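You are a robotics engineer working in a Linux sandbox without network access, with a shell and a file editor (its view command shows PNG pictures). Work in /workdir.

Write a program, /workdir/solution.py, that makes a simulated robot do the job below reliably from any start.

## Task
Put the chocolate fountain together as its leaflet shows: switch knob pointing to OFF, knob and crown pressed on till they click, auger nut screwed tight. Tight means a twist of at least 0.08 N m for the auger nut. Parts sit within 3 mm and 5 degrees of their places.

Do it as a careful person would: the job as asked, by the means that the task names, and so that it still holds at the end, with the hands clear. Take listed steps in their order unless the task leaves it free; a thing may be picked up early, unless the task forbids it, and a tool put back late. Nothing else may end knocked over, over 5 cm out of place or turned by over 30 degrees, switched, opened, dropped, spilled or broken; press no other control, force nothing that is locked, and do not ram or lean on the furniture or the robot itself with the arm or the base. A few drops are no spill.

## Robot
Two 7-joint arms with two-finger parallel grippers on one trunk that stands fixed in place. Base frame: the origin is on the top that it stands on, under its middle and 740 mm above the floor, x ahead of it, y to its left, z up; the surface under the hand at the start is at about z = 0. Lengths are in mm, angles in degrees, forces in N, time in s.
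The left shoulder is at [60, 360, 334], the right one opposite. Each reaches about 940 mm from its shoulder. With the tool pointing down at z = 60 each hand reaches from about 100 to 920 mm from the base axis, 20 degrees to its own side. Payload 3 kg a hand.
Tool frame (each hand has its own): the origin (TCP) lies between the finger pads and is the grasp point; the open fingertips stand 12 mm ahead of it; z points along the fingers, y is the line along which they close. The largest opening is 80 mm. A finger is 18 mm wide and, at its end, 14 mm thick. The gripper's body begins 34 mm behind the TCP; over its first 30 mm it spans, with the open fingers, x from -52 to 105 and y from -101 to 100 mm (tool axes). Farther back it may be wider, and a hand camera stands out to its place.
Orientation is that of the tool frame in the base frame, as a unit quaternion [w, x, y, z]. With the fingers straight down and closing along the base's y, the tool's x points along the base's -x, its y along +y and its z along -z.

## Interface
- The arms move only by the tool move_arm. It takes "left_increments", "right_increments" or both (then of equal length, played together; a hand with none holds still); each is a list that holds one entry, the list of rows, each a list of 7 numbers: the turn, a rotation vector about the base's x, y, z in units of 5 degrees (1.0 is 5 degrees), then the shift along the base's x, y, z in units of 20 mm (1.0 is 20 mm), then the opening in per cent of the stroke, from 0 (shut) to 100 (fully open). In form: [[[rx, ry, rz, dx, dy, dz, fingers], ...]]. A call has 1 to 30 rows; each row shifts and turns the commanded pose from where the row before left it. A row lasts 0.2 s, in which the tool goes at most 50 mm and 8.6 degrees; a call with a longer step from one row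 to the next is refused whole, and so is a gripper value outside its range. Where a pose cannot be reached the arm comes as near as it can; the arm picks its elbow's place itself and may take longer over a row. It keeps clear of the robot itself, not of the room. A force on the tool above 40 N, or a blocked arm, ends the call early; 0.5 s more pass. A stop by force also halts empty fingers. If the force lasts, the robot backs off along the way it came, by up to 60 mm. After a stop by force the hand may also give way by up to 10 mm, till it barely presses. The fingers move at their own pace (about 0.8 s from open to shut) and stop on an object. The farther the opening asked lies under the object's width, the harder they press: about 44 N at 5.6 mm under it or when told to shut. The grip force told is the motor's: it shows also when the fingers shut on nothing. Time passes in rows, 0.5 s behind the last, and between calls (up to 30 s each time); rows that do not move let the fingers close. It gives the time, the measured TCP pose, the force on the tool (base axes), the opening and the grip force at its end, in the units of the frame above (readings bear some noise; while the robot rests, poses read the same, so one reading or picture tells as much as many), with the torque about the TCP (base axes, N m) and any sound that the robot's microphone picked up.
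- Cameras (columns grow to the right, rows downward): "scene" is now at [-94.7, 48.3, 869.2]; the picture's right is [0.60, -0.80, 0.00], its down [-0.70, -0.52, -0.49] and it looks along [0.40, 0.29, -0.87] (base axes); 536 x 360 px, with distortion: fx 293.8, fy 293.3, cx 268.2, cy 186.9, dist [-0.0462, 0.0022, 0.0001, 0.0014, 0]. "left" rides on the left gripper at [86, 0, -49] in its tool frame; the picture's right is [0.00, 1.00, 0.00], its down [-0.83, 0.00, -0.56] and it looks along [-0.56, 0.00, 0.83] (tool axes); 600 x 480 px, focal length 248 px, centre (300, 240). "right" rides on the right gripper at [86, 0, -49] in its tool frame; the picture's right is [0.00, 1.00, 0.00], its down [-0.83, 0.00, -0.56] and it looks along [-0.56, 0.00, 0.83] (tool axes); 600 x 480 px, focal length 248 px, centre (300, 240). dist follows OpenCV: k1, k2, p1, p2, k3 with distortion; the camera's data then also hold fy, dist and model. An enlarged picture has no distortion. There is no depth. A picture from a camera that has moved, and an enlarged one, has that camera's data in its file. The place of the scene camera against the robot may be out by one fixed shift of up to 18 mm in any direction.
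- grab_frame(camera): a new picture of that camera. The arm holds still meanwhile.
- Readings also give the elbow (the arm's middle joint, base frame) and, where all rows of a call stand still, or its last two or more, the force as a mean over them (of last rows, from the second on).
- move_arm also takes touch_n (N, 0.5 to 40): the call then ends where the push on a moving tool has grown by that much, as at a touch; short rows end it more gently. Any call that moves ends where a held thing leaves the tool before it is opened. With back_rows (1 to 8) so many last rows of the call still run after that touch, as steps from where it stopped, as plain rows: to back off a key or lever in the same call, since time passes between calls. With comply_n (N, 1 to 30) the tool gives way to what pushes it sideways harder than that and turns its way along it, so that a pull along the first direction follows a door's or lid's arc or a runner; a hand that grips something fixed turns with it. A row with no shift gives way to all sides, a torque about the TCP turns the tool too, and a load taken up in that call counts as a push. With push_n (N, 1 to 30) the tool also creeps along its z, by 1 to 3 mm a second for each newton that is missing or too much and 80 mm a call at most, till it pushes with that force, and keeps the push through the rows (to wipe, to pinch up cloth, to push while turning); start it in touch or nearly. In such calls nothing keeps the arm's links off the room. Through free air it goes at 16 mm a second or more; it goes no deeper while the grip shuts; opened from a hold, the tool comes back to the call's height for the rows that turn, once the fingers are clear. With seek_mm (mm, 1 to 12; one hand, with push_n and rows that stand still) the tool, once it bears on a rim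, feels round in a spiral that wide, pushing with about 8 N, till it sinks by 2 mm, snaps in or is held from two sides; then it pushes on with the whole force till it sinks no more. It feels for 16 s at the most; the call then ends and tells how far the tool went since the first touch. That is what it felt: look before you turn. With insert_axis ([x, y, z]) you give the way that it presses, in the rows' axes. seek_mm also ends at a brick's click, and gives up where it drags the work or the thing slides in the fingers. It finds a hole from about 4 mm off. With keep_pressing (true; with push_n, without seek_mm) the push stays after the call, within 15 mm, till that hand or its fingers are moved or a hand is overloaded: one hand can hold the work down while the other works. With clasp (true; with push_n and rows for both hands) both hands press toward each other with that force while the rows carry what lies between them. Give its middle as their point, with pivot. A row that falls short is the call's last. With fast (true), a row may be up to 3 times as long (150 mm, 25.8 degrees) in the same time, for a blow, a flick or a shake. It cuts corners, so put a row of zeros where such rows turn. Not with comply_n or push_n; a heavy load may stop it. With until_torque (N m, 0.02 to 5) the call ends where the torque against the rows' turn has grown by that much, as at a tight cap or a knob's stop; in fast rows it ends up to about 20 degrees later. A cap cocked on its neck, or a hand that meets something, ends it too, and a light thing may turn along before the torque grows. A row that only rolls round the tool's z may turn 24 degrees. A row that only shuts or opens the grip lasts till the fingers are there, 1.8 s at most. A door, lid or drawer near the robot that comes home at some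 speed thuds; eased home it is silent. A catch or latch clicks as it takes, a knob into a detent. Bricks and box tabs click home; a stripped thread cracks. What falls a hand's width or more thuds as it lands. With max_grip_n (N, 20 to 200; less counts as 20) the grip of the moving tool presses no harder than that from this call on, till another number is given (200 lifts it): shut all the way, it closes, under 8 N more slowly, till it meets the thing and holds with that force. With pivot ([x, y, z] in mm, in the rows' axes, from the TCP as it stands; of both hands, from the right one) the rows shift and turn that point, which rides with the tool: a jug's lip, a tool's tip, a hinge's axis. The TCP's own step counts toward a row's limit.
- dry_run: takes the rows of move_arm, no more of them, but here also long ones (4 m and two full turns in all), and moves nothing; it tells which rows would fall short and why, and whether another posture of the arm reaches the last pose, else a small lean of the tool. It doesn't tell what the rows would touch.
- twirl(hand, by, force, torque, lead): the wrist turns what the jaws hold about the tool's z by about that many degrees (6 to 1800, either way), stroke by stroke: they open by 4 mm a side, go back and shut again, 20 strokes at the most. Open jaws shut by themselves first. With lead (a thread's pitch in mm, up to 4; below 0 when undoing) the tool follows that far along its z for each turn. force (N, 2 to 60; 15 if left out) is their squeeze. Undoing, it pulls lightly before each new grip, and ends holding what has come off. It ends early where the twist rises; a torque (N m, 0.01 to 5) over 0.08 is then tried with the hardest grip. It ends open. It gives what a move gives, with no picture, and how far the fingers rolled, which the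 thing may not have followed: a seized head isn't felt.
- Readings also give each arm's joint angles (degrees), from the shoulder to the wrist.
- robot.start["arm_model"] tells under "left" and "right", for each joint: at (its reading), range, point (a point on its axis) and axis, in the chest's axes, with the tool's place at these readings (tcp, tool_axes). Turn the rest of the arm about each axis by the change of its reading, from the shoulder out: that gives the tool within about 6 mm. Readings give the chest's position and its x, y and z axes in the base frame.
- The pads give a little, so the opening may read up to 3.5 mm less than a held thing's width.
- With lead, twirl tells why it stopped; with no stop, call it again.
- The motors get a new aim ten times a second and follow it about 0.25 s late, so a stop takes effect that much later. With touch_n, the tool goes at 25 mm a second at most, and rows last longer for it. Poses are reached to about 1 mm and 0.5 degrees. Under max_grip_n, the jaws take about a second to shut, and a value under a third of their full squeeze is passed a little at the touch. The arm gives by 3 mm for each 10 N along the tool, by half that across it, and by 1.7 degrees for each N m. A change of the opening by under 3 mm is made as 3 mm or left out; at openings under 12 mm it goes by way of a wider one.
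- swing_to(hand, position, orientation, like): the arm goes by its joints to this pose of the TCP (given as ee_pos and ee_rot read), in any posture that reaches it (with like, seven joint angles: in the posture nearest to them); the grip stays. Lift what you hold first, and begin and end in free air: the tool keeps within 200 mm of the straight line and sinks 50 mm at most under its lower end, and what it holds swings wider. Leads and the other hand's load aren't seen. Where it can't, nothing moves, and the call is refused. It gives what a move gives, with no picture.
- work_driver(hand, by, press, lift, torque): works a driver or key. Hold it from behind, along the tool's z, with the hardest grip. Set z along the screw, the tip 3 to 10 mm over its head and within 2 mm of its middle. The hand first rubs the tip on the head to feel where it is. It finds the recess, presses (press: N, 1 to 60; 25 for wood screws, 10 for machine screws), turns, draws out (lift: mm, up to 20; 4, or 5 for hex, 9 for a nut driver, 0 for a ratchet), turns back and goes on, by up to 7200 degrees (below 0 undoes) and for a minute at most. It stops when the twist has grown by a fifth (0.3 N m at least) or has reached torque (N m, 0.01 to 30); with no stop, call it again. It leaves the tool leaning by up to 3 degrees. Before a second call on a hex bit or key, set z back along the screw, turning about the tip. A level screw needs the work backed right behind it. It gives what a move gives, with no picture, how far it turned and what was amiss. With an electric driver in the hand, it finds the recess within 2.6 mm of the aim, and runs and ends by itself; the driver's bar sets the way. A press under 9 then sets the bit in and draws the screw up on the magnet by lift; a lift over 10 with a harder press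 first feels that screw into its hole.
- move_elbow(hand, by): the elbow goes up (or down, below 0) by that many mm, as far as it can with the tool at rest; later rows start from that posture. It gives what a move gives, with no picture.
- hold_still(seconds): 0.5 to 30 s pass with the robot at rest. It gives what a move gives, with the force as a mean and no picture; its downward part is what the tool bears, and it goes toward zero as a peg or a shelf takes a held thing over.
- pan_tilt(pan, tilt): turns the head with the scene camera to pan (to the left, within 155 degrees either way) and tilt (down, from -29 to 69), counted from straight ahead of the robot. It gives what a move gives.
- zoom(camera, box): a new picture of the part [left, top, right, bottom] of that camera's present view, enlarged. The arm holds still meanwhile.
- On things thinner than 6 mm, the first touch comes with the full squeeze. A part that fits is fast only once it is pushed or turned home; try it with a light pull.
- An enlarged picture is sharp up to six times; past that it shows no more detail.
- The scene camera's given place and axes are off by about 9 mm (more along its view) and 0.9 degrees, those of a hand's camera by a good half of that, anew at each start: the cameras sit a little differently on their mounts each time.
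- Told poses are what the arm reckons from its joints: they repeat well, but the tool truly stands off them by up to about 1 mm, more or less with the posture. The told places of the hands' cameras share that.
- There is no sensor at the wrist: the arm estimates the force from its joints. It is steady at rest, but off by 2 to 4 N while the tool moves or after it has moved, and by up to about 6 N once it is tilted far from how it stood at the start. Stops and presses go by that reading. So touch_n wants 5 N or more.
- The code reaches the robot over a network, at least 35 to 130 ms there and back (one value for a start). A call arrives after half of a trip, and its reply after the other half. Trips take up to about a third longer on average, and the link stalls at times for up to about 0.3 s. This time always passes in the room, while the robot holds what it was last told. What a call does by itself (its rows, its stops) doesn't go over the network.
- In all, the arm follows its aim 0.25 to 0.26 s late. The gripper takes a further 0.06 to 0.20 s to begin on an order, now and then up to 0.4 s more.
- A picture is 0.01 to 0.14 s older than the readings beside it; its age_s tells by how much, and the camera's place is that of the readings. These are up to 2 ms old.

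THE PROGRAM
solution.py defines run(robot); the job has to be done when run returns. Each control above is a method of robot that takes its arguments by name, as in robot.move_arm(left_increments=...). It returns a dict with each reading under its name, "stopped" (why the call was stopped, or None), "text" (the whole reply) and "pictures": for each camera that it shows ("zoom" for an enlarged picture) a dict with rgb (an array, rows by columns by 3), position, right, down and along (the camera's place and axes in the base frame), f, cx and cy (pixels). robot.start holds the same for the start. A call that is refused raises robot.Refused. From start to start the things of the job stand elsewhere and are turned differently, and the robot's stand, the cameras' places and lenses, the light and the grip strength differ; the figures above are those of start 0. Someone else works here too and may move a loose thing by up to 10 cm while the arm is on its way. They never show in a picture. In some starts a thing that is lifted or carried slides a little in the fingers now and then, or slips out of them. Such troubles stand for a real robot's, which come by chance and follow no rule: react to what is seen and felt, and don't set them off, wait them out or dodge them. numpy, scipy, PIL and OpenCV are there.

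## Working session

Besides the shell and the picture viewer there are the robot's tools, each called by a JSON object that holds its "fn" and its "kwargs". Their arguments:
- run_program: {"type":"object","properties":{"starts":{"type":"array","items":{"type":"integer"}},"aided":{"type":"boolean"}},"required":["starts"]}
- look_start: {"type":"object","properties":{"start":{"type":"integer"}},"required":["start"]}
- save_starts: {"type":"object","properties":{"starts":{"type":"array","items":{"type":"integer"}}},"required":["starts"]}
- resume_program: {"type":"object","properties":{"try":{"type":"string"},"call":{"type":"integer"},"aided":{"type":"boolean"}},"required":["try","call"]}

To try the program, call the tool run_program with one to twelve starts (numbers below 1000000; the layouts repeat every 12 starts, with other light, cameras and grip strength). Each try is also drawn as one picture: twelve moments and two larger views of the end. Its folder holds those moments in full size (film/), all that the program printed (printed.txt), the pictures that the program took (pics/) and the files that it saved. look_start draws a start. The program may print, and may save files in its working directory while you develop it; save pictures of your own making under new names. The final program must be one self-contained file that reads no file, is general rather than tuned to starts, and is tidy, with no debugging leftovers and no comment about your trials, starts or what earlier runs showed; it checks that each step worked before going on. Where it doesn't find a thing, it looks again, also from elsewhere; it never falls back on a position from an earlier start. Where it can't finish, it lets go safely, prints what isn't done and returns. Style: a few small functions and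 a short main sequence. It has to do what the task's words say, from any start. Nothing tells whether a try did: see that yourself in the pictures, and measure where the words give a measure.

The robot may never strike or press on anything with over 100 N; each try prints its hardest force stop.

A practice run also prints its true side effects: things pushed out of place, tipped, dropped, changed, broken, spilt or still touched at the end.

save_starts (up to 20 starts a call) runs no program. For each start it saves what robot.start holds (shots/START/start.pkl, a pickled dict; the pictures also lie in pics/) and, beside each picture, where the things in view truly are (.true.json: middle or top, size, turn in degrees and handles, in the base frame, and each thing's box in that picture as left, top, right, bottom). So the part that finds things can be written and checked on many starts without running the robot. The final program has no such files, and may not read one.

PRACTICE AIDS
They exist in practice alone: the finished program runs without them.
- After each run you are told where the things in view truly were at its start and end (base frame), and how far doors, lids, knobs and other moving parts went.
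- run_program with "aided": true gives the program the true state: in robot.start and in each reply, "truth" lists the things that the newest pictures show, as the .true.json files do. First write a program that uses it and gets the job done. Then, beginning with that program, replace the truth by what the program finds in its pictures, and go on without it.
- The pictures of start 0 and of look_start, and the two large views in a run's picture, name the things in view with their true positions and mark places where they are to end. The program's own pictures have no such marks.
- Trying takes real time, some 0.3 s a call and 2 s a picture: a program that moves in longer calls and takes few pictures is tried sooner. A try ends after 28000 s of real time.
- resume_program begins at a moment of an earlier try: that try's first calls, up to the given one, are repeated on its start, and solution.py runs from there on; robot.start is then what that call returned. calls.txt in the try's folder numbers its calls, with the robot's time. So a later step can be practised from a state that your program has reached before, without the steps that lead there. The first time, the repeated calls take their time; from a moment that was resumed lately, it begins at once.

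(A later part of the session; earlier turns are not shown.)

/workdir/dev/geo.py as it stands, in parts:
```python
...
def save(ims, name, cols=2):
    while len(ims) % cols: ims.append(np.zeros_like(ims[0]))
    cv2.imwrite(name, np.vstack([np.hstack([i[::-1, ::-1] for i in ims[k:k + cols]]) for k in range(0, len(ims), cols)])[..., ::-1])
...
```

View /workdir/dev/final_zooms.png

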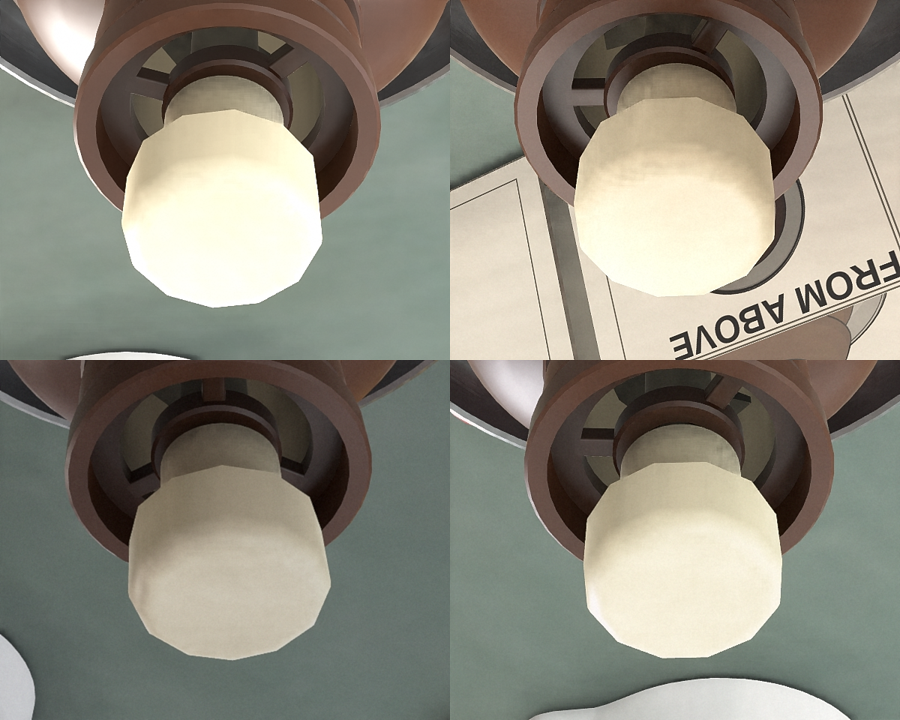

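{"fn": "run_program", "kwargs": {"starts": [193,194,195,196,197,198,199,200,201,202,203,204], "aided": false}}

```text
start 193: the program ran to its end; ended at 778 s after 437 calls; force stops 0; side effects: none; picture: runs/068_start193/film.png
truly, at the start (base frame, mm): fountain base middle [345.0, 480.0, 40.0], turned -93.0 degrees; steel basin middle [385.0, 690.0, 22.0], turned -65.0 degrees; auger middle [223.0, 688.0, 79.0], turned -52.0 degrees; tower middle [121.0, 655.0, 65.0], turned -57.0 degrees; large tier middle [400.0, 310.0, 13.0], turned -90.0 degrees; medium tier middle [269.0, 330.0, 13.0], turned -95.0 degrees; small tier middle [310.0, 195.0, 12.0], turned -90.0 degrees; switch knob middle [170.0, 248.0, 9.0], turned 8.0 degrees; crown middle [416.0, 200.0, 9.0], turned -81.0 degrees; auger nut middle [185.0, 471.0, 12.0], turned -77.0 degrees; pump leaflet middle [589.0, 140.0, 133.0], turned -90.0 degrees; drying stand middle [223.0, 688.0, 12.0], turned -72.0 degrees; thumb nut middle [309.0, -76.0, 123.0], turned -90.0 degrees; thumb nut middle [265.0, 1.0, 123.0], turned -90.0 degrees; clamp ring middle [265.0, -39.0, 116.0], turned -90.0 degrees; pump housing middle [265.0, -67.0, 97.0], turned -90.0 degrees
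truly, at the end (base frame, mm): fountain base middle [345.0, 480.0, 40.0], turned -93.0 degrees; steel basin middle [372.0, 479.0, 74.0], turned -93.0 degrees; auger middle [372.0, 479.0, 133.0], turned -98.0 degrees; tower middle [380.0, 479.0, 120.0], turned -93.0 degrees; large tier middle [371.0, 479.0, 108.0], turned -35.0 degrees; medium tier middle [371.0, 480.0, 135.0], turned -11.0 degrees; small tier middle [371.0, 480.0, 159.0], turned -35.0 degrees; switch knob middle [270.0, 485.0, 35.0], turned -94.0 degrees; crown middle [372.0, 479.0, 185.0], turned -24.0 degrees; auger nut middle [372.0, 479.0, 203.0], turned -149.0 degrees; thumb nut middle [309.0, -76.0, 123.0], turned -90.0 degrees; drying stand middle [223.0, 688.0, 12.0], turned -72.0 degrees; thumb nut middle [221.0, -76.0, 123.0], turned -90.0 degrees; clamp ring middle [265.0, -39.0, 116.0], turned -90.0 degrees; pump housing middle [265.0, -67.0, 97.0], turned -90.0 degrees; coin trap middle [265.0, -50.0, 86.0], turned -90.0 degrees
Trouble: the basin slipped out of the fingers.
Trouble: the medium tier slipped out of the fingers.

start 194: the program ran to its end; ended at 735 s after 425 calls; force stops 0; side effects: none; picture: runs/068_start194/film.png
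truly, at the start (base frame, mm): fountain base middle [357.0, 466.0, 40.0], turned -89.0 degrees; steel basin middle [385.0, 690.0, 22.0], turned -65.0 degrees; auger middle [219.0, 636.0, 79.0], turned -93.0 degrees; tower middle [367.0, 831.0, 65.0], turned -39.0 degrees; large tier middle [400.0, 310.0, 13.0], turned -90.0 degrees; medium tier middle [208.0, 315.0, 13.0], turned -103.0 degrees; small tier middle [310.0, 195.0, 12.0], turned -90.0 degrees; switch knob middle [208.0, 216.0, 9.0], turned -46.0 degrees; crown middle [449.0, 160.0, 9.0], turned -75.0 degrees; auger nut middle [172.0, 499.0, 12.0], turned -71.0 degrees; pump leaflet middle [589.0, 140.0, 133.0], turned -90.0 degrees; thumb nut middle [309.0, -76.0, 123.0], turned -90.0 degrees; thumb nut middle [265.0, 1.0, 123.0], turned -90.0 degrees; clamp ring middle [265.0, -39.0, 116.0], turned -90.0 degrees; pump housing middle [265.0, -67.0, 97.0], turned -90.0 degrees; thumb nut middle [221.0, -76.0, 123.0], turned -90.0 degrees
truly, at the end (base frame, mm): fountain base middle [357.0, 466.0, 40.0], turned -90.0 degrees; steel basin middle [384.0, 467.0, 74.0], turned 151.0 degrees; auger middle [384.0, 467.0, 133.0], turned -88.0 degrees; tower middle [392.0, 468.0, 120.0], turned -89.0 degrees; large tier middle [383.0, 467.0, 108.0], turned -88.0 degrees; medium tier middle [383.0, 468.0, 135.0], turned -76.0 degrees; small tier middle [383.0, 468.0, 159.0], turned -34.0 degrees; switch knob middle [282.0, 466.0, 35.0], turned -90.0 degrees; crown middle [383.0, 468.0, 185.0], turned -49.0 degrees; auger nut middle [384.0, 467.0, 203.0], turned -152.0 degrees; thumb nut middle [309.0, -76.0, 123.0], turned -90.0 degrees; drying stand middle [219.0, 636.0, 12.0], turned -113.0 degrees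; thumb nut middle [221.0, -76.0, 123.0], turned -90.0 degrees; clamp ring middle [265.0, -39.0, 116.0], turned -90.0 degrees; pump housing middle [265.0, -67.0, 97.0], turned -90.0 degrees; lock cap middle [265.0, -50.0, 94.0], turned -90.0 degrees
Trouble: the switch knob does not sit right.

start 195: the program ran to its end; ended at 694 s after 402 calls; force stops 0; side effects: none; picture: runs/068_start195/film.png
truly, at the start (base frame, mm): fountain base middle [357.0, 477.0, 40.0], turned -96.0 degrees; steel basin middle [385.0, 690.0, 22.0], turned -65.0 degrees; auger middle [174.0, 642.0, 79.0], turned -59.0 degrees; tower middle [133.0, 739.0, 65.0], turned -3.0 degrees; large tier middle [400.0, 310.0, 13.0], turned -90.0 degrees; medium tier middle [215.0, 317.0, 13.0], turned -82.0 degrees; small tier middle [310.0, 195.0, 12.0], turned -90.0 degrees; switch knob middle [100.0, 240.0, 9.0], turned 0.0 degrees; crown middle [439.0, 185.0, 9.0], turned -76.0 degrees; auger nut middle [189.0, 508.0, 12.0], turned -119.0 degrees; pump leaflet middle [589.0, 140.0, 133.0], turned -90.0 degrees; thumb nut middle [309.0, -76.0, 123.0], turned -90.0 degrees; thumb nut middle [265.0, 1.0, 123.0], turned -90.0 degrees; drying stand middle [174.0, 642.0, 12.0], turned -79.0 degrees; clamp ring middle [265.0, -39.0, 116.0], turned -90.0 degrees; prize wheel leaflet middle [675.0, -187.0, 133.0], turned 0.0 degrees
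truly, at the end (base frame, mm): fountain base middle [357.0, 477.0, 40.0], turned -96.0 degrees; steel basin middle [384.0, 474.0, 74.0], turned -96.0 degrees; auger middle [385.0, 474.0, 133.0], turned -102.0 degrees; tower middle [392.0, 473.0, 120.0], turned -96.0 degrees; large tier middle [384.0, 474.0, 108.0], turned -96.0 degrees; medium tier middle [384.0, 474.0, 135.0], turned -56.0 degrees; small tier middle [385.0, 474.0, 159.0], turned -35.0 degrees; switch knob middle [283.0, 485.0, 35.0], turned -96.0 degrees; crown middle [384.0, 474.0, 185.0], turned -50.0 degrees; auger nut middle [385.0, 474.0, 203.0], turned -156.0 degrees; thumb nut middle [309.0, -76.0, 123.0], turned -90.0 degrees; drying stand middle [174.0, 642.0, 12.0], turned -79.0 degrees; thumb nut middle [221.0, -76.0, 123.0], turned -90.0 degrees; clamp ring middle [265.0, -39.0, 116.0], turned -90.0 degrees; pump housing middle [265.0, -67.0, 97.0], turned -90.0 degrees; lock cap middle [265.0, -50.0, 94.0], turned -90.0 degrees

start 196: the program ran to its end; ended at 709 s after 397 calls; force stops 0; side effects: none; picture: runs/068_start196/film.png
truly, at the start (base frame, mm): fountain base middle [351.0, 479.0, 40.0], turned -96.0 degrees; steel basin middle [385.0, 690.0, 22.0], turned -65.0 degrees; auger middle [233.0, 641.0, 79.0], turned -64.0 degrees; tower middle [140.0, 680.0, 65.0], turned -16.0 degrees; large tier middle [400.0, 310.0, 13.0], turned -90.0 degrees; medium tier middle [263.0, 315.0, 13.0], turned -80.0 degrees; small tier middle [310.0, 195.0, 12.0], turned -90.0 degrees; switch knob middle [168.0, 284.0, 9.0], turned -39.0 degrees; crown middle [446.0, 157.0, 9.0], turned -67.0 degrees; auger nut middle [194.0, 560.0, 12.0], turned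 -106.0 degrees; pump leaflet middle [589.0, 140.0, 133.0], turned -90.0 degrees; thumb nut middle [309.0, -76.0, 123.0], turned -90.0 degrees; thumb nut middle [265.0, 1.0, 123.0], turned -90.0 degrees; drying stand middle [233.0, 641.0, 12.0], turned -84.0 degrees; clamp ring middle [265.0, -39.0, 116.0], turned -90.0 degrees; prize wheel leaflet middle [675.0, -187.0, 133.0], turned 0.0 degrees
truly, at the end (base frame, mm): fountain base middle [351.0, 479.0, 40.0], turned -96.0 degrees; steel basin middle [378.0, 476.0, 74.0], turned -95.0 degrees; auger middle [378.0, 476.0, 133.0], turned -102.0 degrees; tower middle [386.0, 475.0, 120.0], turned -95.0 degrees; large tier middle [378.0, 476.0, 108.0], turned -96.0 degrees; medium tier middle [378.0, 475.0, 135.0], turned -26.0 degrees; small tier middle [378.0, 475.0, 159.0], turned -32.0 degrees; switch knob middle [277.0, 486.0, 35.0], turned -95.0 degrees; crown middle [378.0, 475.0, 185.0], turned -33.0 degrees; auger nut middle [378.0, 476.0, 203.0], turned -137.0 degrees; thumb nut middle [309.0, -76.0, 123.0], turned -90.0 degrees; drying stand middle [233.0, 641.0, 12.0], turned -84.0 degrees; thumb nut middle [221.0, -76.0, 123.0], turned -90.0 degrees; clamp ring middle [265.0, -39.0, 116.0], turned -90.0 degrees; pump housing middle [265.0, -67.0, 97.0], turned -90.0 degrees; lock cap middle [265.0, -50.0, 94.0], turned -90.0 degrees

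start 197: the program ran to its end; ended at 753 s after 420 calls; force stops 0; side effects: none; picture: runs/068_start197/film.png
truly, at the start (base frame, mm): fountain base middle [355.0, 470.0, 40.0], turned -87.0 degrees; steel basin middle [385.0, 690.0, 22.0], turned -65.0 degrees; auger middle [192.0, 628.0, 79.0], turned -78.0 degrees; tower middle [314.0, 837.0, 65.0], turned -58.0 degrees; large tier middle [400.0, 310.0, 13.0], turned -90.0 degrees; medium tier middle [258.0, 304.0, 13.0], turned -85.0 degrees; small tier middle [310.0, 195.0, 12.0], turned -90.0 degrees; switch knob middle [133.0, 256.0, 9.0], turned -13.0 degrees; crown middle [391.0, 209.0, 9.0], turned -82.0 degrees; auger nut middle [190.0, 501.0, 12.0], turned -107.0 degrees; pump leaflet middle [589.0, 140.0, 133.0], turned -90.0 degrees; thumb nut middle [309.0, -76.0, 123.0], turned -90.0 degrees; thumb nut middle [265.0, 1.0, 123.0], turned -90.0 degrees; clamp ring middle [265.0, -39.0, 116.0], turned -90.0 degrees; pump housing middle [265.0, -67.0, 97.0], turned -90.0 degrees; thumb nut middle [221.0, -76.0, 123.0], turned -90.0 degrees
truly, at the end (base frame, mm): fountain base middle [355.0, 470.0, 40.0], turned -87.0 degrees; steel basin middle [382.0, 471.0, 74.0], turned -87.0 degrees; auger middle [383.0, 472.0, 133.0], turned -90.0 degrees; tower middle [390.0, 472.0, 120.0], turned -87.0 degrees; large tier middle [382.0, 472.0, 108.0], turned -87.0 degrees; medium tier middle [382.0, 472.0, 135.0], turned -53.0 degrees; small tier middle [382.0, 472.0, 159.0], turned -57.0 degrees; switch knob middle [281.0, 467.0, 35.0], turned -87.0 degrees; crown middle [382.0, 472.0, 185.0], turned -53.0 degrees; auger nut middle [383.0, 472.0, 203.0], turned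 160.0 degrees; thumb nut middle [309.0, -76.0, 123.0], turned -90.0 degrees; thumb nut middle [221.0, -76.0, 123.0], turned -90.0 degrees; drying stand middle [192.0, 628.0, 12.0], turned -98.0 degrees; clamp ring middle [265.0, -39.0, 116.0], turned -90.0 degrees; pump housing middle [265.0, -67.0, 97.0], turned -90.0 degrees; lock cap middle [265.0, -50.0, 94.0], turned -90.0 degrees

start 198: the program ran to its end; ended at 797 s after 441 calls; force stops 0; side effects: none; picture: runs/068_start198/film.png
truly, at the start (base frame, mm): fountain base middle [354.0, 481.0, 40.0], turned -94.0 degrees; steel basin middle [385.0, 690.0, 22.0], turned -65.0 degrees; auger middle [217.0, 645.0, 79.0], turned -66.0 degrees; tower middle [156.0, 745.0, 65.0], turned -5.0 degrees; large tier middle [400.0, 310.0, 13.0], turned -90.0 degrees; medium tier middle [261.0, 298.0, 13.0], turned -89.0 degrees; small tier middle [310.0, 195.0, 12.0], turned -90.0 degrees; switch knob middle [140.0, 257.0, 9.0], turned -24.0 degrees; crown middle [408.0, 202.0, 9.0], turned -92.0 degrees; auger nut middle [171.0, 430.0, 12.0], turned -95.0 degrees; pump leaflet middle [589.0, 140.0, 133.0], turned -90.0 degrees; thumb nut middle [309.0, -76.0, 123.0], turned -90.0 degrees; thumb nut middle [265.0, 1.0, 123.0], turned -90.0 degrees; clamp ring middle [265.0, -39.0, 116.0], turned -90.0 degrees; drying stand middle [217.0, 645.0, 12.0], turned -86.0 degrees; pump housing middle [265.0, -67.0, 97.0], turned -90.0 degrees
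truly, at the end (base frame, mm): fountain base middle [354.0, 481.0, 40.0], turned -94.0 degrees; steel basin middle [381.0, 480.0, 74.0], turned -93.0 degrees; auger middle [381.0, 479.0, 133.0], turned -94.0 degrees; tower middle [389.0, 479.0, 120.0], turned -93.0 degrees; large tier middle [381.0, 479.0, 108.0], turned -122.0 degrees; medium tier middle [381.0, 480.0, 135.0], turned -65.0 degrees; small tier middle [381.0, 480.0, 159.0], turned -32.0 degrees; switch knob middle [279.0, 486.0, 35.0], turned -94.0 degrees; crown middle [381.0, 479.0, 185.0], turned -66.0 degrees; auger nut middle [381.0, 479.0, 203.0], turned -129.0 degrees; thumb nut middle [309.0, -76.0, 123.0], turned -90.0 degrees; drying stand middle [217.0, 645.0, 12.0], turned -86.0 degrees; thumb nut middle [221.0, -76.0, 123.0], turned -90.0 degrees; clamp ring middle [265.0, -39.0, 116.0], turned -90.0 degrees; pump housing middle [265.0, -67.0, 97.0], turned -90.0 degrees; lock cap middle [265.0, -50.0, 94.0], turned -90.0 degrees
Trouble: the auger nut is not where it was expected.

start 199: the program ran to its end; ended at 694 s after 393 calls; force stops 0; side effects: none; picture: runs/068_start199/film.png
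truly, at the start (base frame, mm): fountain base middle [338.0, 490.0, 40.0], turned -90.0 degrees; steel basin middle [385.0, 690.0, 22.0], turned -65.0 degrees; auger middle [220.0, 659.0, 79.0], turned -71.0 degrees; tower middle [116.0, 635.0, 65.0], turned -36.0 degrees; large tier middle [386.0, 336.0, 13.0], turned -92.0 degrees; medium tier middle [195.0, 337.0, 13.0], turned -87.0 degrees; small tier middle [301.0, 213.0, 12.0], turned -96.0 degrees; switch knob middle [135.0, 210.0, 9.0], turned -33.0 degrees; crown middle [418.0, 232.0, 9.0], turned -108.0 degrees; auger nut middle [198.0, 523.0, 12.0], turned -85.0 degrees; pump leaflet middle [589.0, 140.0, 133.0], turned -90.0 degrees; thumb nut middle [309.0, -76.0, 123.0], turned -90.0 degrees; thumb nut middle [265.0, 1.0, 123.0], turned -90.0 degrees; prize wheel leaflet middle [675.0, -187.0, 133.0], turned 0.0 degrees; clamp ring middle [265.0, -39.0, 116.0], turned -90.0 degrees; pump housing middle [265.0, -67.0, 97.0], turned -90.0 degrees
truly, at the end (base frame, mm): fountain base middle [338.0, 490.0, 40.0], turned -90.0 degrees; steel basin middle [366.0, 490.0, 74.0], turned -90.0 degrees; auger middle [365.0, 490.0, 133.0], turned -96.0 degrees; tower middle [374.0, 489.0, 120.0], turned -90.0 degrees; large tier middle [366.0, 489.0, 108.0], turned -148.0 degrees; medium tier middle [366.0, 489.0, 135.0], turned -30.0 degrees; small tier middle [366.0, 489.0, 159.0], turned -35.0 degrees; switch knob middle [263.0, 490.0, 35.0], turned -90.0 degrees; crown middle [366.0, 489.0, 185.0], turned -76.0 degrees; auger nut middle [365.0, 490.0, 203.0], turned -154.0 degrees; thumb nut middle [309.0, -76.0, 123.0], turned -90.0 degrees; drying stand middle [220.0, 659.0, 12.0], turned -91.0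 degrees; thumb nut middle [221.0, -76.0, 123.0], turned -90.0 degrees; clamp ring middle [265.0, -39.0, 116.0], turned -90.0 degrees; pump housing middle [265.0, -67.0, 97.0], turned -90.0 degrees; lock cap middle [265.0, -50.0, 94.0], turned -90.0 degrees

start 200: the program ran to its end; ended at 738 s after 432 calls; force stops 0; side effects: none; picture: runs/068_start200/film.png
truly, at the start (base frame, mm): fountain base middle [316.0, 471.0, 40.0], turned -91.0 degrees; steel basin middle [385.0, 690.0, 22.0], turned -65.0 degrees; auger middle [181.0, 654.0, 79.0], turned -81.0 degrees; tower middle [202.0, 754.0, 65.0], turned -71.0 degrees; large tier middle [404.0, 312.0, 13.0], turned -94.0 degrees; medium tier middle [250.0, 327.0, 13.0], turned -90.0 degrees; small tier middle [310.0, 195.0, 12.0], turned -90.0 degrees; switch knob middle [126.0, 226.0, 9.0], turned -22.0 degrees; crown middle [392.0, 152.0, 9.0], turned -55.0 degrees; auger nut middle [205.0, 581.0, 12.0], turned -103.0 degrees; pump leaflet middle [589.0, 140.0, 133.0], turned -90.0 degrees; thumb nut middle [309.0, -76.0, 123.0], turned -90.0 degrees; thumb nut middle [265.0, 1.0, 123.0], turned -90.0 degrees; clamp ring middle [265.0, -39.0, 116.0], turned -90.0 degrees; drying stand middle [181.0, 654.0, 12.0], turned -101.0 degrees; pump housing middle [265.0, -67.0, 97.0], turned -90.0 degrees
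truly, at the end (base frame, mm): fountain base middle [345.0, 482.0, 40.0], turned -88.0 degrees; steel basin middle [373.0, 483.0, 74.0], turned -87.0 degrees; auger middle [373.0, 483.0, 133.0], turned -94.0 degrees; tower middle [381.0, 483.0, 120.0], turned -88.0 degrees; large tier middle [373.0, 482.0, 108.0], turned -33.0 degrees; medium tier middle [373.0, 483.0, 135.0], turned -28.0 degrees; small tier middle [374.0, 482.0, 159.0], turned -26.0 degrees; switch knob middle [271.0, 479.0, 35.0], turned -87.0 degrees; crown middle [373.0, 483.0, 185.0], turned 6.0 degrees; auger nut middle [373.0, 483.0, 203.0], turned -167.0 degrees; thumb nut middle [309.0, -76.0, 123.0], turned -90.0 degrees; drying stand middle [181.0, 654.0, 12.0], turned -101.0 degrees; thumb nut middle [221.0, -76.0, 123.0], turned -90.0 degrees; clamp ring middle [265.0, -39.0, 116.0], turned -90.0 degrees; pump housing middle [265.0, -67.0, 97.0], turned -90.0 degrees; lock cap middle [265.0, -50.0, 94.0], turned -90.0 degrees
Trouble: the base is not where it was expected.

start 201: the program ran to its end; ended at 807 s after 452 calls; force stops 0; side effects: none; picture: runs/068_start201/film.png
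truly, at the start (base frame, mm): fountain base middle [352.0, 480.0, 40.0], turned -91.0 degrees; steel basin middle [386.0, 692.0, 22.0], turned -68.0 degrees; auger middle [215.0, 649.0, 79.0], turned -76.0 degrees; tower middle [202.0, 794.0, 65.0], turned -52.0 degrees; large tier middle [400.0, 312.0, 13.0], turned -94.0 degrees; medium tier middle [232.0, 315.0, 13.0], turned -77.0 degrees; small tier middle [310.0, 195.0, 12.0], turned -90.0 degrees; switch knob middle [215.0, 218.0, 9.0], turned -48.0 degrees; crown middle [439.0, 192.0, 9.0], turned -95.0 degrees; auger nut middle [154.0, 492.0, 12.0], turned -67.0 degrees; pump leaflet middle [589.0, 140.0, 133.0], turned -90.0 degrees; prize wheel leaflet middle [675.0, -187.0, 133.0], turned 0.0 degrees; thumb nut middle [309.0, -76.0, 123.0], turned -90.0 degrees; thumb nut middle [265.0, 1.0, 123.0], turned -90.0 degrees; clamp ring middle [265.0, -39.0, 116.0], turned -90.0 degrees; pump housing middle [265.0, -67.0, 97.0], turned -90.0 degrees
truly, at the end (base frame, mm): fountain base middle [352.0, 480.0, 40.0], turned -91.0 degrees; steel basin middle [379.0, 480.0, 74.0], turned -90.0 degrees; auger middle [379.0, 480.0, 133.0], turned -97.0 degrees; tower middle [388.0, 480.0, 120.0], turned -91.0 degrees; large tier middle [379.0, 480.0, 108.0], turned -96.0 degrees; medium tier middle [380.0, 480.0, 135.0], turned -12.0 degrees; small tier middle [380.0, 479.0, 159.0], turned -26.0 degrees; switch knob middle [277.0, 481.0, 35.0], turned -91.0 degrees; crown middle [379.0, 480.0, 185.0], turned -59.0 degrees; auger nut middle [379.0, 480.0, 203.0], turned -138.0 degrees; thumb nut middle [309.0, -76.0, 123.0], turned -90.0 degrees; drying stand middle [215.0, 649.0, 12.0], turned -96.0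 degrees; thumb nut middle [221.0, -76.0, 123.0], turned -90.0 degrees; clamp ring middle [265.0, -39.0, 116.0], turned -90.0 degrees; pump housing middle [265.0, -67.0, 97.0], turned -90.0 degrees; lock cap middle [265.0, -50.0, 94.0], turned -90.0 degrees
Trouble: the switch knob is not where it was expected.
Trouble: the hand cannot get a good grip on the switch knob.

start 202: the program ran to its end; ended at 781 s after 412 calls; force stops 0; side effects: none; picture: runs/068_start202/film.png
truly, at the start (base frame, mm): fountain base middle [355.0, 476.0, 40.0], turned -85.0 degrees; steel basin middle [381.0, 703.0, 22.0], turned -72.0 degrees; large tier middle [400.0, 310.0, 13.0], turned -90.0 degrees; medium tier middle [234.0, 307.0, 13.0], turned -102.0 degrees; small tier middle [310.0, 195.0, 12.0], turned -90.0 degrees; switch knob middle [163.0, 190.0, 9.0], turned -35.0 degrees; crown middle [440.0, 188.0, 9.0], turned -73.0 degrees; fountain leaflet middle [589.0, 570.0, 133.0], turned -90.0 degrees; thumb nut middle [309.0, -76.0, 123.0], turned -90.0 degrees; pump leaflet middle [589.0, 140.0, 133.0], turned -90.0 degrees; thumb nut middle [265.0, 1.0, 123.0], turned -90.0 degrees; clamp ring middle [265.0, -39.0, 116.0], turned -90.0 degrees; pump housing middle [265.0, -67.0, 97.0], turned -90.0 degrees; thumb nut middle [221.0, -76.0, 123.0], turned -90.0 degrees; prize wheel leaflet middle [675.0, -186.0, 133.0], turned 0.0 degrees; pump motor middle [265.0, -50.0, 61.0], turned -90.0 degrees
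truly, at the end (base frame, mm): fountain base middle [355.0, 476.0, 40.0], turned -85.0 degrees; steel basin middle [383.0, 479.0, 74.0], turned -84.0 degrees; auger middle [383.0, 479.0, 133.0], turned -87.0 degrees; tower middle [391.0, 479.0, 120.0], turned -84.0 degrees; large tier middle [383.0, 478.0, 108.0], turned -107.0 degrees; medium tier middle [383.0, 478.0, 135.0], turned -100.0 degrees; small tier middle [383.0, 478.0, 159.0], turned -50.0 degrees; switch knob middle [281.0, 470.0, 35.0], turned -85.0 degrees; crown middle [383.0, 478.0, 185.0], turned -104.0 degrees; auger nut middle [383.0, 479.0, 203.0], turned -115.0 degrees; thumb nut middle [309.0, -76.0, 123.0], turned -90.0 degrees; thumb nut middle [221.0, -76.0, 123.0], turned -90.0 degrees; clamp ring middle [265.0, -39.0, 116.0], turned -90.0 degrees; pump housing middle [265.0, -67.0, 97.0], turned -90.0 degrees; drying stand middle [146.0, 596.0, 12.0], turned -66.0 degrees; lock cap middle [265.0, -50.0, 94.0], turned -90.0 degrees
Trouble: the crown is not where it was expected.

start 203: the program ran to its end; ended at 717 s after 400 calls; force stops 0; side effects: none; picture: runs/068_start203/film.png
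truly, at the start (base frame, mm): fountain base middle [355.0, 481.0, 40.0], turned -89.0 degrees; steel basin middle [385.0, 690.0, 22.0], turned -65.0 degrees; auger middle [147.0, 621.0, 79.0], turned -42.0 degrees; tower middle [221.0, 766.0, 65.0], turned -42.0 degrees; large tier middle [389.0, 316.0, 13.0], turned -85.0 degrees; medium tier middle [221.0, 333.0, 13.0], turned -98.0 degrees; small tier middle [310.0, 195.0, 12.0], turned -90.0 degrees; switch knob middle [231.0, 196.0, 9.0], turned 4.0 degrees; crown middle [403.0, 138.0, 9.0], turned -91.0 degrees; auger nut middle [174.0, 524.0, 12.0], turned -102.0 degrees; pump leaflet middle [589.0, 140.0, 133.0], turned -90.0 degrees; drying stand middle [147.0, 621.0, 12.0], turned -62.0 degrees; thumb nut middle [309.0, -76.0, 123.0], turned -90.0 degrees; thumb nut middle [265.0, 1.0, 123.0], turned -90.0 degrees; clamp ring middle [265.0, -39.0, 116.0], turned -90.0 degrees; prize wheel leaflet middle [675.0, -186.0, 133.0], turned 0.0 degrees
truly, at the end (base frame, mm): fountain base middle [355.0, 481.0, 40.0], turned -89.0 degrees; steel basin middle [383.0, 482.0, 74.0], turned -89.0 degrees; auger middle [383.0, 481.0, 133.0], turned -92.0 degrees; tower middle [391.0, 482.0, 120.0], turned -89.0 degrees; large tier middle [383.0, 482.0, 108.0], turned -142.0 degrees; medium tier middle [383.0, 482.0, 135.0], turned 26.0 degrees; small tier middle [382.0, 482.0, 159.0], turned -27.0 degrees; switch knob middle [281.0, 479.0, 35.0], turned -89.0 degrees; crown middle [382.0, 482.0, 185.0], turned 31.0 degrees; auger nut middle [383.0, 481.0, 203.0], turned -97.0 degrees; thumb nut middle [309.0, -76.0, 123.0], turned -90.0 degrees; thumb nut middle [221.0, -76.0, 123.0], turned -90.0 degrees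; clamp ring middle [265.0, -39.0, 116.0], turned -90.0 degrees; drying stand middle [147.0, 621.0, 12.0], turned -62.0 degrees; pump housing middle [265.0, -67.0, 97.0], turned -90.0 degrees; lock cap middle [265.0, -50.0, 94.0], turned -90.0 degrees

start 204: the program ran to its end; ended at 795 s after 438 calls; force stops 0; side effects: none; picture: runs/068_start204/film.png
truly, at the start (base frame, mm): fountain base middle [335.0, 466.0, 40.0], turned -92.0 degrees; steel basin middle [385.0, 690.0, 22.0], turned -65.0 degrees; auger middle [199.0, 650.0, 79.0], turned -86.0 degrees; tower middle [236.0, 808.0, 65.0], turned -31.0 degrees; large tier middle [400.0, 310.0, 13.0], turned -90.0 degrees; medium tier middle [217.0, 311.0, 13.0], turned -100.0 degrees; small tier middle [310.0, 195.0, 12.0], turned -90.0 degrees; switch knob middle [110.0, 253.0, 9.0], turned -20.0 degrees; crown middle [402.0, 175.0, 9.0], turned -70.0 degrees; auger nut middle [176.0, 554.0, 12.0], turned -99.0 degrees; pump leaflet middle [589.0, 140.0, 133.0], turned -90.0 degrees; prize wheel leaflet middle [675.0, -187.0, 133.0], turned 0.0 degrees; feeder leaflet middle [791.0, 320.0, 133.0], turned 90.0 degrees; thumb nut middle [309.0, -76.0, 123.0], turned -90.0 degrees; thumb nut middle [265.0, 1.0, 123.0], turned -90.0 degrees; gable middle [953.0, 90.0, 66.0], turned 180.0 degrees
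truly, at the end (base frame, mm): fountain base middle [335.0, 466.0, 40.0], turned -92.0 degrees; steel basin middle [362.0, 466.0, 74.0], turned -91.0 degrees; auger middle [362.0, 465.0, 133.0], turned 173.0 degrees; tower middle [371.0, 465.0, 120.0], turned -91.0 degrees; large tier middle [362.0, 465.0, 108.0], turned -30.0 degrees; medium tier middle [362.0, 465.0, 135.0], turned -42.0 degrees; small tier middle [362.0, 465.0, 159.0], turned -53.0 degrees; switch knob middle [260.0, 469.0, 35.0], turned -92.0 degrees; crown middle [362.0, 466.0, 185.0], turned -7.0 degrees; auger nut middle [362.0, 465.0, 203.0], turned 135.0 degrees; thumb nut middle [309.0, -76.0, 123.0], turned -90.0 degrees; drying stand middle [199.0, 650.0, 12.0], turned -106.0 degrees; thumb nut middle [221.0, -76.0, 123.0], turned -90.0 degrees; clamp ring middle [265.0, -39.0, 116.0], turned -90.0 degrees; pump housing middle [265.0, -67.0, 97.0], turned -90.0 degrees; coin trap middle [265.0, -50.0, 86.0], turned -90.0 degrees
Trouble: the tower is not where it was expected.
```

```bash
cd /workdir && sed -n 35,125p runs/068_start194/calls.txt | awk '{printf "%s:%s:%s  ", $1,$2,$4}'; echo; echo; ls runs/068_start194/pics/*.png | sed -n 1,40p | xargs -n1 basename | tr '\n' ' '; echo; echo; sed -n 30,135p runs/068_start201/calls.txt | awk '{printf "%s:%s:%s  ", $1,$2,$4}'; echo; ls runs/068_start201/pics/*.png | sed -n 1,50p | xargs -n1 basename | tr '\n' ' '; sed -n 312,380p src/5_job.py
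```

```text
35:55.0:dry_run  36:59.1:move_arm  37:59.2:grab_frame  38:59.5:dry_run  39:61.5:move_arm  40:61.5:grab_frame  41:61.8:dry_run  42:64.2:move_arm  43:64.2:grab_frame  44:68.6:move_arm  45:69.5:move_arm  46:69.8:dry_run  47:74.8:move_arm  48:74.8:zoom  49:75.3:dry_run  50:77.6:move_arm  51:77.7:zoom  52:78.8:move_arm  53:80.9:move_arm  54:82.1:move_arm  55:83.8:move_arm  56:85.2:dry_run  57:90.8:move_arm  58:92.8:move_arm  59:95.3:move_arm  60:96.3:move_arm  61:97.7:move_arm  62:98.5:move_arm  63:98.7:dry_run  64:103.4:move_arm  65:103.5:zoom  66:103.9:dry_run  67:104.8:move_arm  68:104.9:zoom  69:105.8:move_arm  70:108.0:move_arm  71:109.0:move_arm  72:110.8:move_arm  73:110.8:zoom  74:111.2:dry_run  75:116.2:move_arm  76:116.3:zoom  77:117.8:move_arm  78:117.8:zoom  79:119.2:move_arm  80:120.8:move_arm  81:121.8:move_arm  82:122.7:move_arm  83:123.7:move_arm  84:124.7:move_arm  85:125.6:move_arm  86:126.8:move_arm  87:127.5:move_arm  88:129.1:move_arm  89:130.5:move_arm  90:130.5:zoom  91:132.0:move_arm  92:132.1:dry_run  93:136.1:move_arm  94:136.1:zoom  95:137.2:move_arm  96:137.4:dry_run  97:143.9:move_arm  98:146.7:move_arm  99:146.8:zoom  100:147.8:move_arm  101:148.0:dry_run  102:152.8:move_arm  103:152.8:zoom  104:153.8:move_arm  105:154.1:dry_run  106:158.7:move_arm  107:158.7:zoom  108:159.7:move_arm  109:160.9:move_arm  110:162.2:move_arm  111:162.3:dry_run  112:164.8:move_arm  113:164.9:zoom  114:165.2:dry_run  115:166.6:move_arm  116:166.7:zoom  117:167.8:move_arm  118:169.9:move_arm  119:171.1:move_arm  120:173.1:move_arm  121:174.1:move_arm  122:175.4:move_arm  123:175.5:zoom  124:176.6:move_arm  125:177.8:move_arm  

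000_left.png 000_right.png 000_scene.png 007_left.png 010_left.png 014_left.png 018_zoom.png 023_zoom.png 027_zoom.png 032_zoom.png 046_left.png 049_left.png 053_left.png 060_zoom.png 063_zoom.png 081_zoom.png 084_zoom.png 090_zoom.png 094_zoom.png 096_zoom.png 110_zoom.png 114_zoom.png 121_zoom.png 125_zoom.png 130_zoom.png 136_zoom.png 139_zoom.png 147_zoom.png 160_left.png 163_left.png 166_left.png 171_zoom.png 175_zoom.png 178_zoom.png 184_zoom.png 189_zoom.png 194_zoom.png 199_left.png 202_left.png 205_left.png 

30:49.3:move_arm  31:50.5:move_arm  32:51.5:move_arm  33:52.6:move_arm  34:53.9:move_arm  35:54.0:dry_run  36:57.9:move_arm  37:58.0:grab_frame  38:58.2:dry_run  39:60.6:move_arm  40:60.7:grab_frame  41:61.0:dry_run  42:63.6:move_arm  43:63.6:grab_frame  44:68.7:move_arm  45:69.6:move_arm  46:69.8:dry_run  47:72.8:move_arm  48:73.0:zoom  49:74.2:move_arm  50:75.4:move_arm  51:76.6:move_arm  52:76.7:dry_run  53:80.0:move_arm  54:80.1:grab_frame  55:80.4:dry_run  56:82.4:move_arm  57:82.5:grab_frame  58:82.7:dry_run  59:85.1:move_arm  60:85.2:grab_frame  61:88.6:dry_run  62:94.8:move_arm  63:94.8:zoom  64:95.1:dry_run  65:101.7:move_arm  66:104.5:move_arm  67:104.6:zoom  68:112.1:dry_run  69:118.7:move_arm  70:121.3:move_arm  71:121.4:zoom  72:121.7:dry_run  73:128.3:move_arm  74:131.1:move_arm  75:131.2:zoom  76:139.8:move_arm  77:140.8:move_arm  78:141.7:move_arm  79:142.6:move_arm  80:142.9:dry_run  81:147.9:move_arm  82:149.2:move_arm  83:150.0:move_arm  84:150.9:move_arm  85:152.0:move_arm  86:153.2:move_arm  87:154.4:move_arm  88:154.5:dry_run  89:157.7:move_arm  90:157.8:grab_frame  91:158.1:dry_run  92:160.4:move_arm  93:160.5:grab_frame  94:160.8:dry_run  95:163.0:move_arm  96:163.1:grab_frame  97:166.2:dry_run  98:171.0:move_arm  99:171.1:zoom  100:175.3:move_arm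  101:176.3:move_arm  102:176.6:dry_run  103:182.6:move_arm  104:182.7:zoom  105:183.2:dry_run  106:185.0:move_arm  107:185.1:zoom  108:186.1:move_arm  109:188.3:move_arm  110:189.5:move_arm  111:191.3:move_arm  112:193.3:dry_run  113:199.9:move_arm  114:201.9:move_arm  115:204.6:move_arm  116:205.6:move_arm  117:207.0:move_arm  118:207.8:move_arm  119:208.2:dry_run  120:211.6:move_arm  121:211.7:zoom  122:212.3:dry_run  123:214.7:move_arm  124:214.8:zoom  125:215.9:move_arm  126:218.1:move_arm  127:219.1:move_arm  128:220.8:move_arm  129:220.9:zoom  130:221.8:dry_run  131:228.2:move_arm  132:228.3:zoom  133:229.9:move_arm  134:229.9:zoom  135:231.6:move_arm  
000_left.png 000_right.png 000_scene.png 007_left.png 010_left.png 014_left.png 018_zoom.png 023_zoom.png 027_zoom.png 032_zoom.png 046_left.png 049_left.png 053_left.png 059_zoom.png 067_left.png 070_left.png 074_left.png 078_zoom.png 083_zoom.png 089_zoom.png 094_zoom.png 112_left.png 115_left.png 118_left.png 122_zoom.png 128_zoom.png 132_zoom.png 148_zoom.png 151_zoom.png 156_zoom.png 160_zoom.png 162_zoom.png 176_zoom.png 188_left.png 191_left.png 194_left.png 199_zoom.png 203_zoom.png 206_zoom.png 212_zoom.png 216_zoom.png 221_zoom.png 226_left.png 229_left.png 232_left.png 236_zoom.png 240_zoom.png 245_zoom.png 248_zoom.png 250_zoom.png     if not 0.8 < arm.gap < grips.width + 7:
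        arm.fingers(grips.width + 12)
        arm.move(clear, speed=40)
        cell.misses.append(tool)
        raise Stuck(f'the fingers did not get hold of the {part.name}')
    arm.part, arm.held, arm.clicked = part, inv(arm.aim) @ cell.where[part], False


def way_out(cell, part):
    """The shift that lifts a part free: straight up if that way is clear, and so high that a fallen one can swing."""
    pose = cell.where[part]
    if cell.threaded(part):
        return shift(z=part.seat[2] + part.travel + 20 - pose[2, 3])
    rise = part.height - part.grip_z + 37 + 1.5 * part.radius * (tilt_of(pose) > 30)
    if BASIN in cell.mounted and norm((pose - cell.where[BASIN])[:2, 3]) < BASIN.radius + part.radius:
        rise = max(rise, BASIN.seat[2] + BASIN.height + 15 + (resting(part, pose) - pose)[2, 3])
    ways = [(*polar(slant * rise, angle), rise) for slant in (0, 0.3, 0.6) for angle in range(0, 360, 45)]
    swept = apply(pose, part.rims) + np.linspace(np.multiply(ways, 0.1), ways, 12)[:, :, None]
    return shift(*ways[gaps_to(cell.others(part), swept).min(2).clip(0, 4).sum(0).argmax()])


def pick(cell, arm, part, grips):
    """Grip a part and lift it free."""
    lift = way_out(cell, part)
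    grasp(cell, arm, part, grips, lift)
    del cell.where[part]
    arm.move(*[lift @ arm.aim] * 2, speed=max(40, lift[2, 3] / 2))


def pick_anyhow(cell, arm, part):
    """Pick a part up by the first of its handles that the hand can get at; tells whether there was one."""
    pose = cell.where[part]
    choices = [moving_grips(part)] if tilt_of(pose) < 30 else []
    choices += [rescuing_grips(part, pose, handle, shy) for shy in (0, 4) for handle in part.handles]
    choices += [level_grips(part, pose)] if part in (KNOB, CROWN, NUT) else []
    for grips in choices:
        with suppress(OutOfReach):
            pick(cell, arm, part, grips)
            break
    if arm.part and tilt_of(pose) > 30:
        with suppress(Stuck):
            check_hold(arm)
    return arm.part is part


def swings(arm):
    """The ways that the held part may have swung round: about the pads, and flat onto a wall between them."""
    walls = [handle for handle in arm.part.handles if handle.radius and abs(handle.width - arm.gap) < 8]
    helds = inv(walls[0].holds([0], [0])) if walls else [arm.held]
    helds = [turn(y=angle) @ held for held in helds for angle in range(-180, 180, 20)]
    return [held for held in helds if apply(held, arm.part.rims)[:, 2].min() > -PALM - 15]


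def check_hold(arm):
    """Measure how the part sits in the fingers."""
    def measured(held, ranges):
        return fit([view], part, view.tool @ held, ranges, [2, 1, 2, 1, 3], {}, inv(held))

    part = arm.part
    view = look(arm, part, arm.pose @ arm.held, 8)
    near, far = (measured(arm.held, ranges) for ranges in SLIDES)
    pose, share = far if far[1] > near[1] + 0.04 else near
    if share < 0.66:
        view = look(arm)
        pose, share = max((measured(held, [8, 5, 10, 18, 14, 10]) for held in swings(arm)),
                          key=lambda found: found[1] * min(40, len(view.outline(part, found[0], part.edges, {})[0])))
    if share < 0.66:
        raise Stuck(f'the {part.name} is not to be seen in the fingers')
    arm.held = inv(view.tool) @ pose
```

```bash
cd /workdir && python3 - <<'E'
from PIL import Image, ImageDraw
def sheet(run, names, out, cols=4):
    W=Image.new('RGB',(cols*400,((len(names)+cols-1)//cols)*320))
    for i,n in enumerate(names):
        m=Image.open(f'runs/{run}/pics/{n}.png').convert('RGB').resize((400,320))
        ImageDraw.Draw(m).text((4,4),n,fill=(255,255,0))
        W.paste(m,((i%cols)*400,(i//cols)*320))
    W.save(out)
sheet('068_start194',['060_zoom','063_zoom','081_zoom','084_zoom','090_zoom','094_zoom','096_zoom','110_zoom','114_zoom','121_zoom','125_zoom','130_zoom','136_zoom','139_zoom','147_zoom','160_left'],'dev/s194.png')
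sheet('068_start201',['046_left','059_zoom','067_left','070_left','074_left','078_zoom','083_zoom','089_zoom','094_zoom','112_left','115_left','118_left','122_zoom','128_zoom','132_zoom','148_zoom'],'dev/s201.png')
E
```

```text
(no output)
```

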